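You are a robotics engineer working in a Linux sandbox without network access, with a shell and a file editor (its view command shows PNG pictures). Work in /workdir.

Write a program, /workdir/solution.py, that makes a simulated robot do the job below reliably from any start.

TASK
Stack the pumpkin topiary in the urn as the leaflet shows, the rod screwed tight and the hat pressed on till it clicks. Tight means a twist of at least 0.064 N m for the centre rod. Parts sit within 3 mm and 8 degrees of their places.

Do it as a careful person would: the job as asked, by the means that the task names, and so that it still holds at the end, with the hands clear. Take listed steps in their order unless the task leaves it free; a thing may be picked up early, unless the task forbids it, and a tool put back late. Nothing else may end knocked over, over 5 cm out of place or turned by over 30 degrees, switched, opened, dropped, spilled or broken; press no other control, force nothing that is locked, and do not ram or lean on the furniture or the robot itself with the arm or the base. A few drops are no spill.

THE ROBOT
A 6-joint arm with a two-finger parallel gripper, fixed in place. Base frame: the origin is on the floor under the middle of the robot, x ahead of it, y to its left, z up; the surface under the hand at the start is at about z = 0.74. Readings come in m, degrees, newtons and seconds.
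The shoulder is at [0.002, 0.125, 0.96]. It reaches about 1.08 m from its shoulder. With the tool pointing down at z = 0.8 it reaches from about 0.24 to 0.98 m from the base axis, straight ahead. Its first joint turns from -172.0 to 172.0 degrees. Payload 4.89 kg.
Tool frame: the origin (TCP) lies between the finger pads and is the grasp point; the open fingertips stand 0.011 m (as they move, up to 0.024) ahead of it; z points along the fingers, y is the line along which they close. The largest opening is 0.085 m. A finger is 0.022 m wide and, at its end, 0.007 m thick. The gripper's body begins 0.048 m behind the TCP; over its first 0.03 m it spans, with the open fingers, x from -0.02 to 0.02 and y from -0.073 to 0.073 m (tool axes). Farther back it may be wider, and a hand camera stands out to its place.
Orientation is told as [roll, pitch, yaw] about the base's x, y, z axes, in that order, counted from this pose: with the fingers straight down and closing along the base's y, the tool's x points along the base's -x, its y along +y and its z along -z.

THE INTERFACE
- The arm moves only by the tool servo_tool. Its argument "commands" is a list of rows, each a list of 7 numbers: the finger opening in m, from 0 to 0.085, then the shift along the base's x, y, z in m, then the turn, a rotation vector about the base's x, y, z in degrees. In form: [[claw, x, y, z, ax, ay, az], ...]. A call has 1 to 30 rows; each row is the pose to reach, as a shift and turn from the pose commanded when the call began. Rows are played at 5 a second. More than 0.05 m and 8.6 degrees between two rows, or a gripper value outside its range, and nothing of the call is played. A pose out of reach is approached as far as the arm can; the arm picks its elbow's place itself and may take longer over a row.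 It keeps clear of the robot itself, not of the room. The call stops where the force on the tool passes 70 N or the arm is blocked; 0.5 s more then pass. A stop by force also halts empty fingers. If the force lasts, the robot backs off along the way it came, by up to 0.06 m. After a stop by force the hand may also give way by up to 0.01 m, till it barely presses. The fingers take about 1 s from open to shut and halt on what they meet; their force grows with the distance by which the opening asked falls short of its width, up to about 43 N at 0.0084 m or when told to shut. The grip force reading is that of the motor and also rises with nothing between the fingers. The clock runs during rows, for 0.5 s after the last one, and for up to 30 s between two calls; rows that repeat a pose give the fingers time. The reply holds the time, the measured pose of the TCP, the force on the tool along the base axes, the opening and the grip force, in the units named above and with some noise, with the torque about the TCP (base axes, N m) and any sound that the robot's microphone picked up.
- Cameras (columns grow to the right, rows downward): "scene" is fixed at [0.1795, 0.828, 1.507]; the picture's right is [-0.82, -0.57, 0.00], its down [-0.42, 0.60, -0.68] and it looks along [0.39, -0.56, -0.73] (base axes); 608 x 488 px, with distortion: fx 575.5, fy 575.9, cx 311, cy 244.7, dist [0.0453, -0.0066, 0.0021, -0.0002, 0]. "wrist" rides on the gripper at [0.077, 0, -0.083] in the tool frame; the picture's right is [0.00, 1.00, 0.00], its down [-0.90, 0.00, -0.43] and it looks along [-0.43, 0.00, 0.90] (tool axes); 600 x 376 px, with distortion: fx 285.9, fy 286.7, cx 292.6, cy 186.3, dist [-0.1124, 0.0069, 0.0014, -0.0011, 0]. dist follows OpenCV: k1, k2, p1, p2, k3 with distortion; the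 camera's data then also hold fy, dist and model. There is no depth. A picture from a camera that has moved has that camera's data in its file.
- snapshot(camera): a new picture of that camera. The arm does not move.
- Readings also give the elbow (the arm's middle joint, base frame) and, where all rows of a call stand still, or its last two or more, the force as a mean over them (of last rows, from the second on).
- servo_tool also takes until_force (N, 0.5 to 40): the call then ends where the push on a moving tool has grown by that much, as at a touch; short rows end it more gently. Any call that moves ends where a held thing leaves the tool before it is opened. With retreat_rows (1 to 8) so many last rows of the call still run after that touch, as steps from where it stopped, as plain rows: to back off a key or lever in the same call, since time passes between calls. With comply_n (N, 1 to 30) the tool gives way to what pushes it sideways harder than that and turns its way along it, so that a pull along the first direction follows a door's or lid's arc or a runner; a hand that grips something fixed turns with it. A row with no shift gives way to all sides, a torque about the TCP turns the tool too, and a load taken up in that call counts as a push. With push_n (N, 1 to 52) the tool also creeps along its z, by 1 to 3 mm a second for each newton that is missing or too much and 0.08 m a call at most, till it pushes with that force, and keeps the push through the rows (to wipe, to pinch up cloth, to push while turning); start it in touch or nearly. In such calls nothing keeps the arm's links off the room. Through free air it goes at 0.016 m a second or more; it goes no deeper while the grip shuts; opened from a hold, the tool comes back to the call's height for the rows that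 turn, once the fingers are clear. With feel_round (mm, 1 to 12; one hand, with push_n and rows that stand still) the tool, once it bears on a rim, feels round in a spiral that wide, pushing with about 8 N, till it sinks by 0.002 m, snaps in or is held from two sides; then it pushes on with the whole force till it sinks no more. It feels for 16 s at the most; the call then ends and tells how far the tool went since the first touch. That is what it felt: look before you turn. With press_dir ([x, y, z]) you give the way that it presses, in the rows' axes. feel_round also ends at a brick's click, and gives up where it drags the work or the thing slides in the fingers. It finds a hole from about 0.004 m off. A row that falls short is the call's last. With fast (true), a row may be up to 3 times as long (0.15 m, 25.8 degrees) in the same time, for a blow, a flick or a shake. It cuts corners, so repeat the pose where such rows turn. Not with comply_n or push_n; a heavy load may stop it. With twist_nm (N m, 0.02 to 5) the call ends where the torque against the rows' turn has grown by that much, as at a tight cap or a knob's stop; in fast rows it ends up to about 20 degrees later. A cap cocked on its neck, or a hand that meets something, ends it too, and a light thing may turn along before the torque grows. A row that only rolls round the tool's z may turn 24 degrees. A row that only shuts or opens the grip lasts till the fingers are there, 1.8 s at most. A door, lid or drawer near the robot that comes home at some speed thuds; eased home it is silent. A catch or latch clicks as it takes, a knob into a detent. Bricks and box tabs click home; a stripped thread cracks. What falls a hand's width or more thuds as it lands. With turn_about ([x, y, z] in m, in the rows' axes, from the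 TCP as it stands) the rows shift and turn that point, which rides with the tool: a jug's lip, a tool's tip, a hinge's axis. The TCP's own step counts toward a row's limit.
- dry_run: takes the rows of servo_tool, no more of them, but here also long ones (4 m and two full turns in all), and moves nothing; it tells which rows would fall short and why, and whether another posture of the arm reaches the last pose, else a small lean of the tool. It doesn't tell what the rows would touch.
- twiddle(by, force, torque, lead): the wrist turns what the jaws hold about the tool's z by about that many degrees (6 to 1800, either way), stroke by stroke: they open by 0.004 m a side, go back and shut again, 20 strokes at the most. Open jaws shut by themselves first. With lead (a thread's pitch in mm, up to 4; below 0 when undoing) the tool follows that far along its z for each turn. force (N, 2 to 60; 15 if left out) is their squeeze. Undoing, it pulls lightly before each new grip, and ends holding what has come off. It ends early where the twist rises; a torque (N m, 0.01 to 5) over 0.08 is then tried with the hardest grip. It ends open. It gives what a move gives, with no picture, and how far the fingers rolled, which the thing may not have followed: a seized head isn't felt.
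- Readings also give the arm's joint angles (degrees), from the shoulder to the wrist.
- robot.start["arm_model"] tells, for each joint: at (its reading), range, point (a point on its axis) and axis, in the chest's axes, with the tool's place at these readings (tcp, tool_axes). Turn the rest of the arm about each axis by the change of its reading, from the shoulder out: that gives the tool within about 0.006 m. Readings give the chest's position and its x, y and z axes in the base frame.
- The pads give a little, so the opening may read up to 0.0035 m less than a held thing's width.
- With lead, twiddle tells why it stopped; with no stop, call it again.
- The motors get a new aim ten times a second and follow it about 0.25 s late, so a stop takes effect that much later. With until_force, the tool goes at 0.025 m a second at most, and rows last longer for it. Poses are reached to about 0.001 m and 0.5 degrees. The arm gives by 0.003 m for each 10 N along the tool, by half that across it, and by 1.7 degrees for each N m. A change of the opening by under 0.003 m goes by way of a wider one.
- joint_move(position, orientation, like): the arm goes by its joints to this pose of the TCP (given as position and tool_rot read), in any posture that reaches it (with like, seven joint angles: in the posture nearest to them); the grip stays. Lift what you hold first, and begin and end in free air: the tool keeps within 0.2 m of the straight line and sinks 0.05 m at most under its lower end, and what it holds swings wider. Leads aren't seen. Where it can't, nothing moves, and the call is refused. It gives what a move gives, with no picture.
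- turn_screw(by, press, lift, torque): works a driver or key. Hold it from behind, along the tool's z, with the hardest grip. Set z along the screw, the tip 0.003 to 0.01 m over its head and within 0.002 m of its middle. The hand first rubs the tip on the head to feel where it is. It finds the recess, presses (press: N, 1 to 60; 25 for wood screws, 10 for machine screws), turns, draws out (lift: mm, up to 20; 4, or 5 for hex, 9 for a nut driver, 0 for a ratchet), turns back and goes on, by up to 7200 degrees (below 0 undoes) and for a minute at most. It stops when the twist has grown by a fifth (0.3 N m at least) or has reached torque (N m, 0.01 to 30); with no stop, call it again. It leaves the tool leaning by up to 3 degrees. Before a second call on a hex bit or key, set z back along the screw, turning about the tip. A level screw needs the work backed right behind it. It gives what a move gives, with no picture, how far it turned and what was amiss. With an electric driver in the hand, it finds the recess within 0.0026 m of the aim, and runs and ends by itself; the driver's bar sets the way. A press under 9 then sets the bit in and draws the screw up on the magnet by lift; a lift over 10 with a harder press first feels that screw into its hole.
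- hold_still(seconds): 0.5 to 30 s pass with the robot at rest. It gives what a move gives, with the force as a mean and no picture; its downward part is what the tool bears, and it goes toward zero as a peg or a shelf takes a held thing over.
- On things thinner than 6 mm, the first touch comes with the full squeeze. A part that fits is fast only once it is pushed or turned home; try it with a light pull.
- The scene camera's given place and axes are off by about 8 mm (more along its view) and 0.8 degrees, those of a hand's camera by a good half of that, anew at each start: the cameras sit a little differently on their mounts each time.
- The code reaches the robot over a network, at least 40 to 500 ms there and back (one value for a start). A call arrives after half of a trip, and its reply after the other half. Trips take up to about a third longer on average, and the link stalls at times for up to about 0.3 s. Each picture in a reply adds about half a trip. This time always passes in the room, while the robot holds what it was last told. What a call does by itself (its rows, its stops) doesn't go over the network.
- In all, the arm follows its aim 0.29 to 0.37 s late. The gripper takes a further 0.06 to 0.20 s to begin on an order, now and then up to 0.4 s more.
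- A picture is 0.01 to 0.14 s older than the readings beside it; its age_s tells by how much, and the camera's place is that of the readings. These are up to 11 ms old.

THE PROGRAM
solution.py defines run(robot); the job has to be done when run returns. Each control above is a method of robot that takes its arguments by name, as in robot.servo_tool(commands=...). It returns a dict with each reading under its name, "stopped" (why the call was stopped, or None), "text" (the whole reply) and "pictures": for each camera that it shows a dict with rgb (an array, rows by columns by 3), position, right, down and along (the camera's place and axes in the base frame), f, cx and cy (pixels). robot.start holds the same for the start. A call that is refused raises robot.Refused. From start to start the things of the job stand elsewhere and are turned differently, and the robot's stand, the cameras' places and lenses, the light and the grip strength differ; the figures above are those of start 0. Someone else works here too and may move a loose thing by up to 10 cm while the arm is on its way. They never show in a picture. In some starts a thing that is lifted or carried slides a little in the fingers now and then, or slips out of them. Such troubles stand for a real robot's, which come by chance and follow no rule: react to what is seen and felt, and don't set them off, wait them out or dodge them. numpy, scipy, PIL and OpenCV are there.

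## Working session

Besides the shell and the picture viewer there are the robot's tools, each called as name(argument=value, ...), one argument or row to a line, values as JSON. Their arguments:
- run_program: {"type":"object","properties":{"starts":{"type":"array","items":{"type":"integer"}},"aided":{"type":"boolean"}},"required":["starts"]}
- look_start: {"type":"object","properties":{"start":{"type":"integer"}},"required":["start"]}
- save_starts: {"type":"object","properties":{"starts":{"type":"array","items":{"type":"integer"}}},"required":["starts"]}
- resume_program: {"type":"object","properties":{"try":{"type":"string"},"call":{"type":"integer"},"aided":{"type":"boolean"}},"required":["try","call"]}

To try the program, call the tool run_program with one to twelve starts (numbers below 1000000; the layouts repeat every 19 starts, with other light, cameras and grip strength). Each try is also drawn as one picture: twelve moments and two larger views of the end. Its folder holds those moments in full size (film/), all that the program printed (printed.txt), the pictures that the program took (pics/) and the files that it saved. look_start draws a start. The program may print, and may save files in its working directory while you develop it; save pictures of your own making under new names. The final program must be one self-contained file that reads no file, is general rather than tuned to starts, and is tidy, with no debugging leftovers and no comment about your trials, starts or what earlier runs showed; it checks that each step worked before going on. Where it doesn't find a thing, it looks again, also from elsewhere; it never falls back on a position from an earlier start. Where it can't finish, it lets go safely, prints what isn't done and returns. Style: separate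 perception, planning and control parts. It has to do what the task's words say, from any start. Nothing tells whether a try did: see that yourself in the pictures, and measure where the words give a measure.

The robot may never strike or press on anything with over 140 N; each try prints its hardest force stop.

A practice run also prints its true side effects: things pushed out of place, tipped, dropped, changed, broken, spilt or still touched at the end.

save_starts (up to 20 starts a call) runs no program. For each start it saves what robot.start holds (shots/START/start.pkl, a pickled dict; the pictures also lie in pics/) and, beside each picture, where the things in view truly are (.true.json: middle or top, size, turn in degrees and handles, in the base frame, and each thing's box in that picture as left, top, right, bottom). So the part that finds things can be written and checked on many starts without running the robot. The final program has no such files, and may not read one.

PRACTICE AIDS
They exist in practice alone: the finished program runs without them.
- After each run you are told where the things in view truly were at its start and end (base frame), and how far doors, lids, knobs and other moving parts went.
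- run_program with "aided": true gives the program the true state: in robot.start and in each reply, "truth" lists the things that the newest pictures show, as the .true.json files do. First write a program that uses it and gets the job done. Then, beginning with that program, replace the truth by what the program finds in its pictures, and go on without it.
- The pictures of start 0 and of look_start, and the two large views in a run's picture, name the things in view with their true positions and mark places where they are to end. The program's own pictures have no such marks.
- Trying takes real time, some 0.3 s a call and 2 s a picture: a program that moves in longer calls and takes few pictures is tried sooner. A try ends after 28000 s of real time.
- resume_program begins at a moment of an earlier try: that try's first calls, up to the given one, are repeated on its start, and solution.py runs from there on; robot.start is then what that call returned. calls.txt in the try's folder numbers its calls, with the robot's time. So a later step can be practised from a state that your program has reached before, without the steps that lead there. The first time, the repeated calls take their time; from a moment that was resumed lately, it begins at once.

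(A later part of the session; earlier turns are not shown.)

View /workdir/tmp/u232.png

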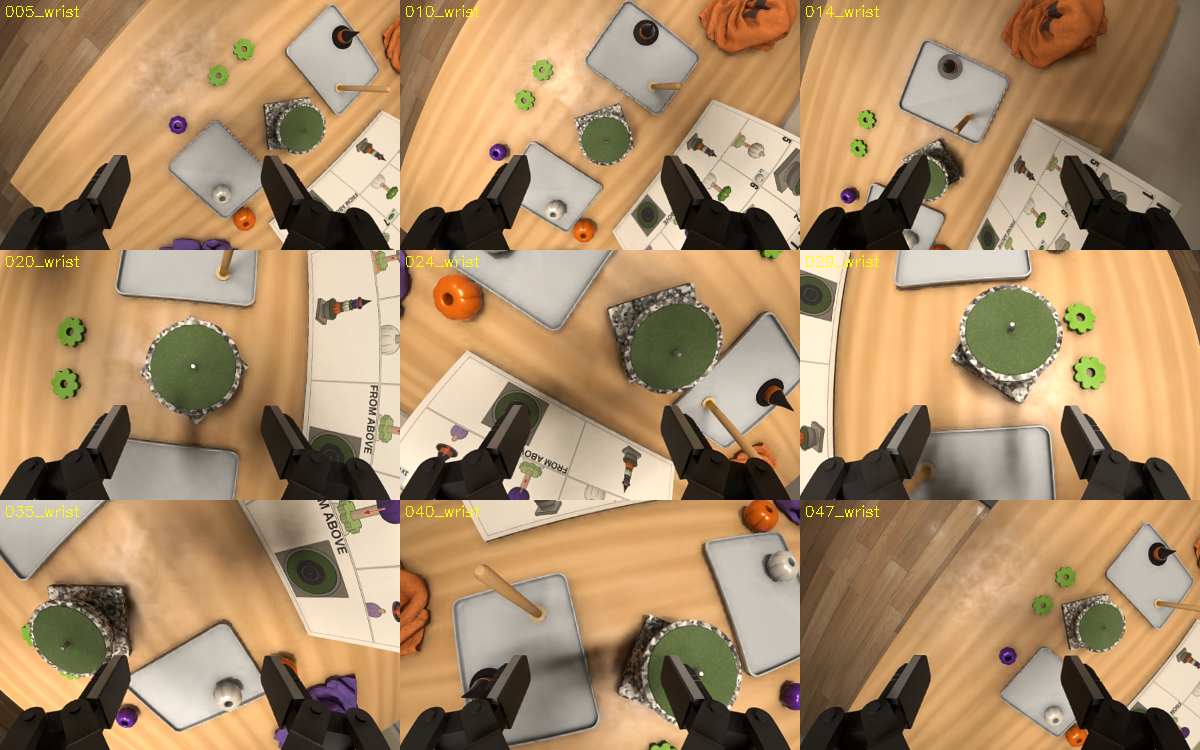

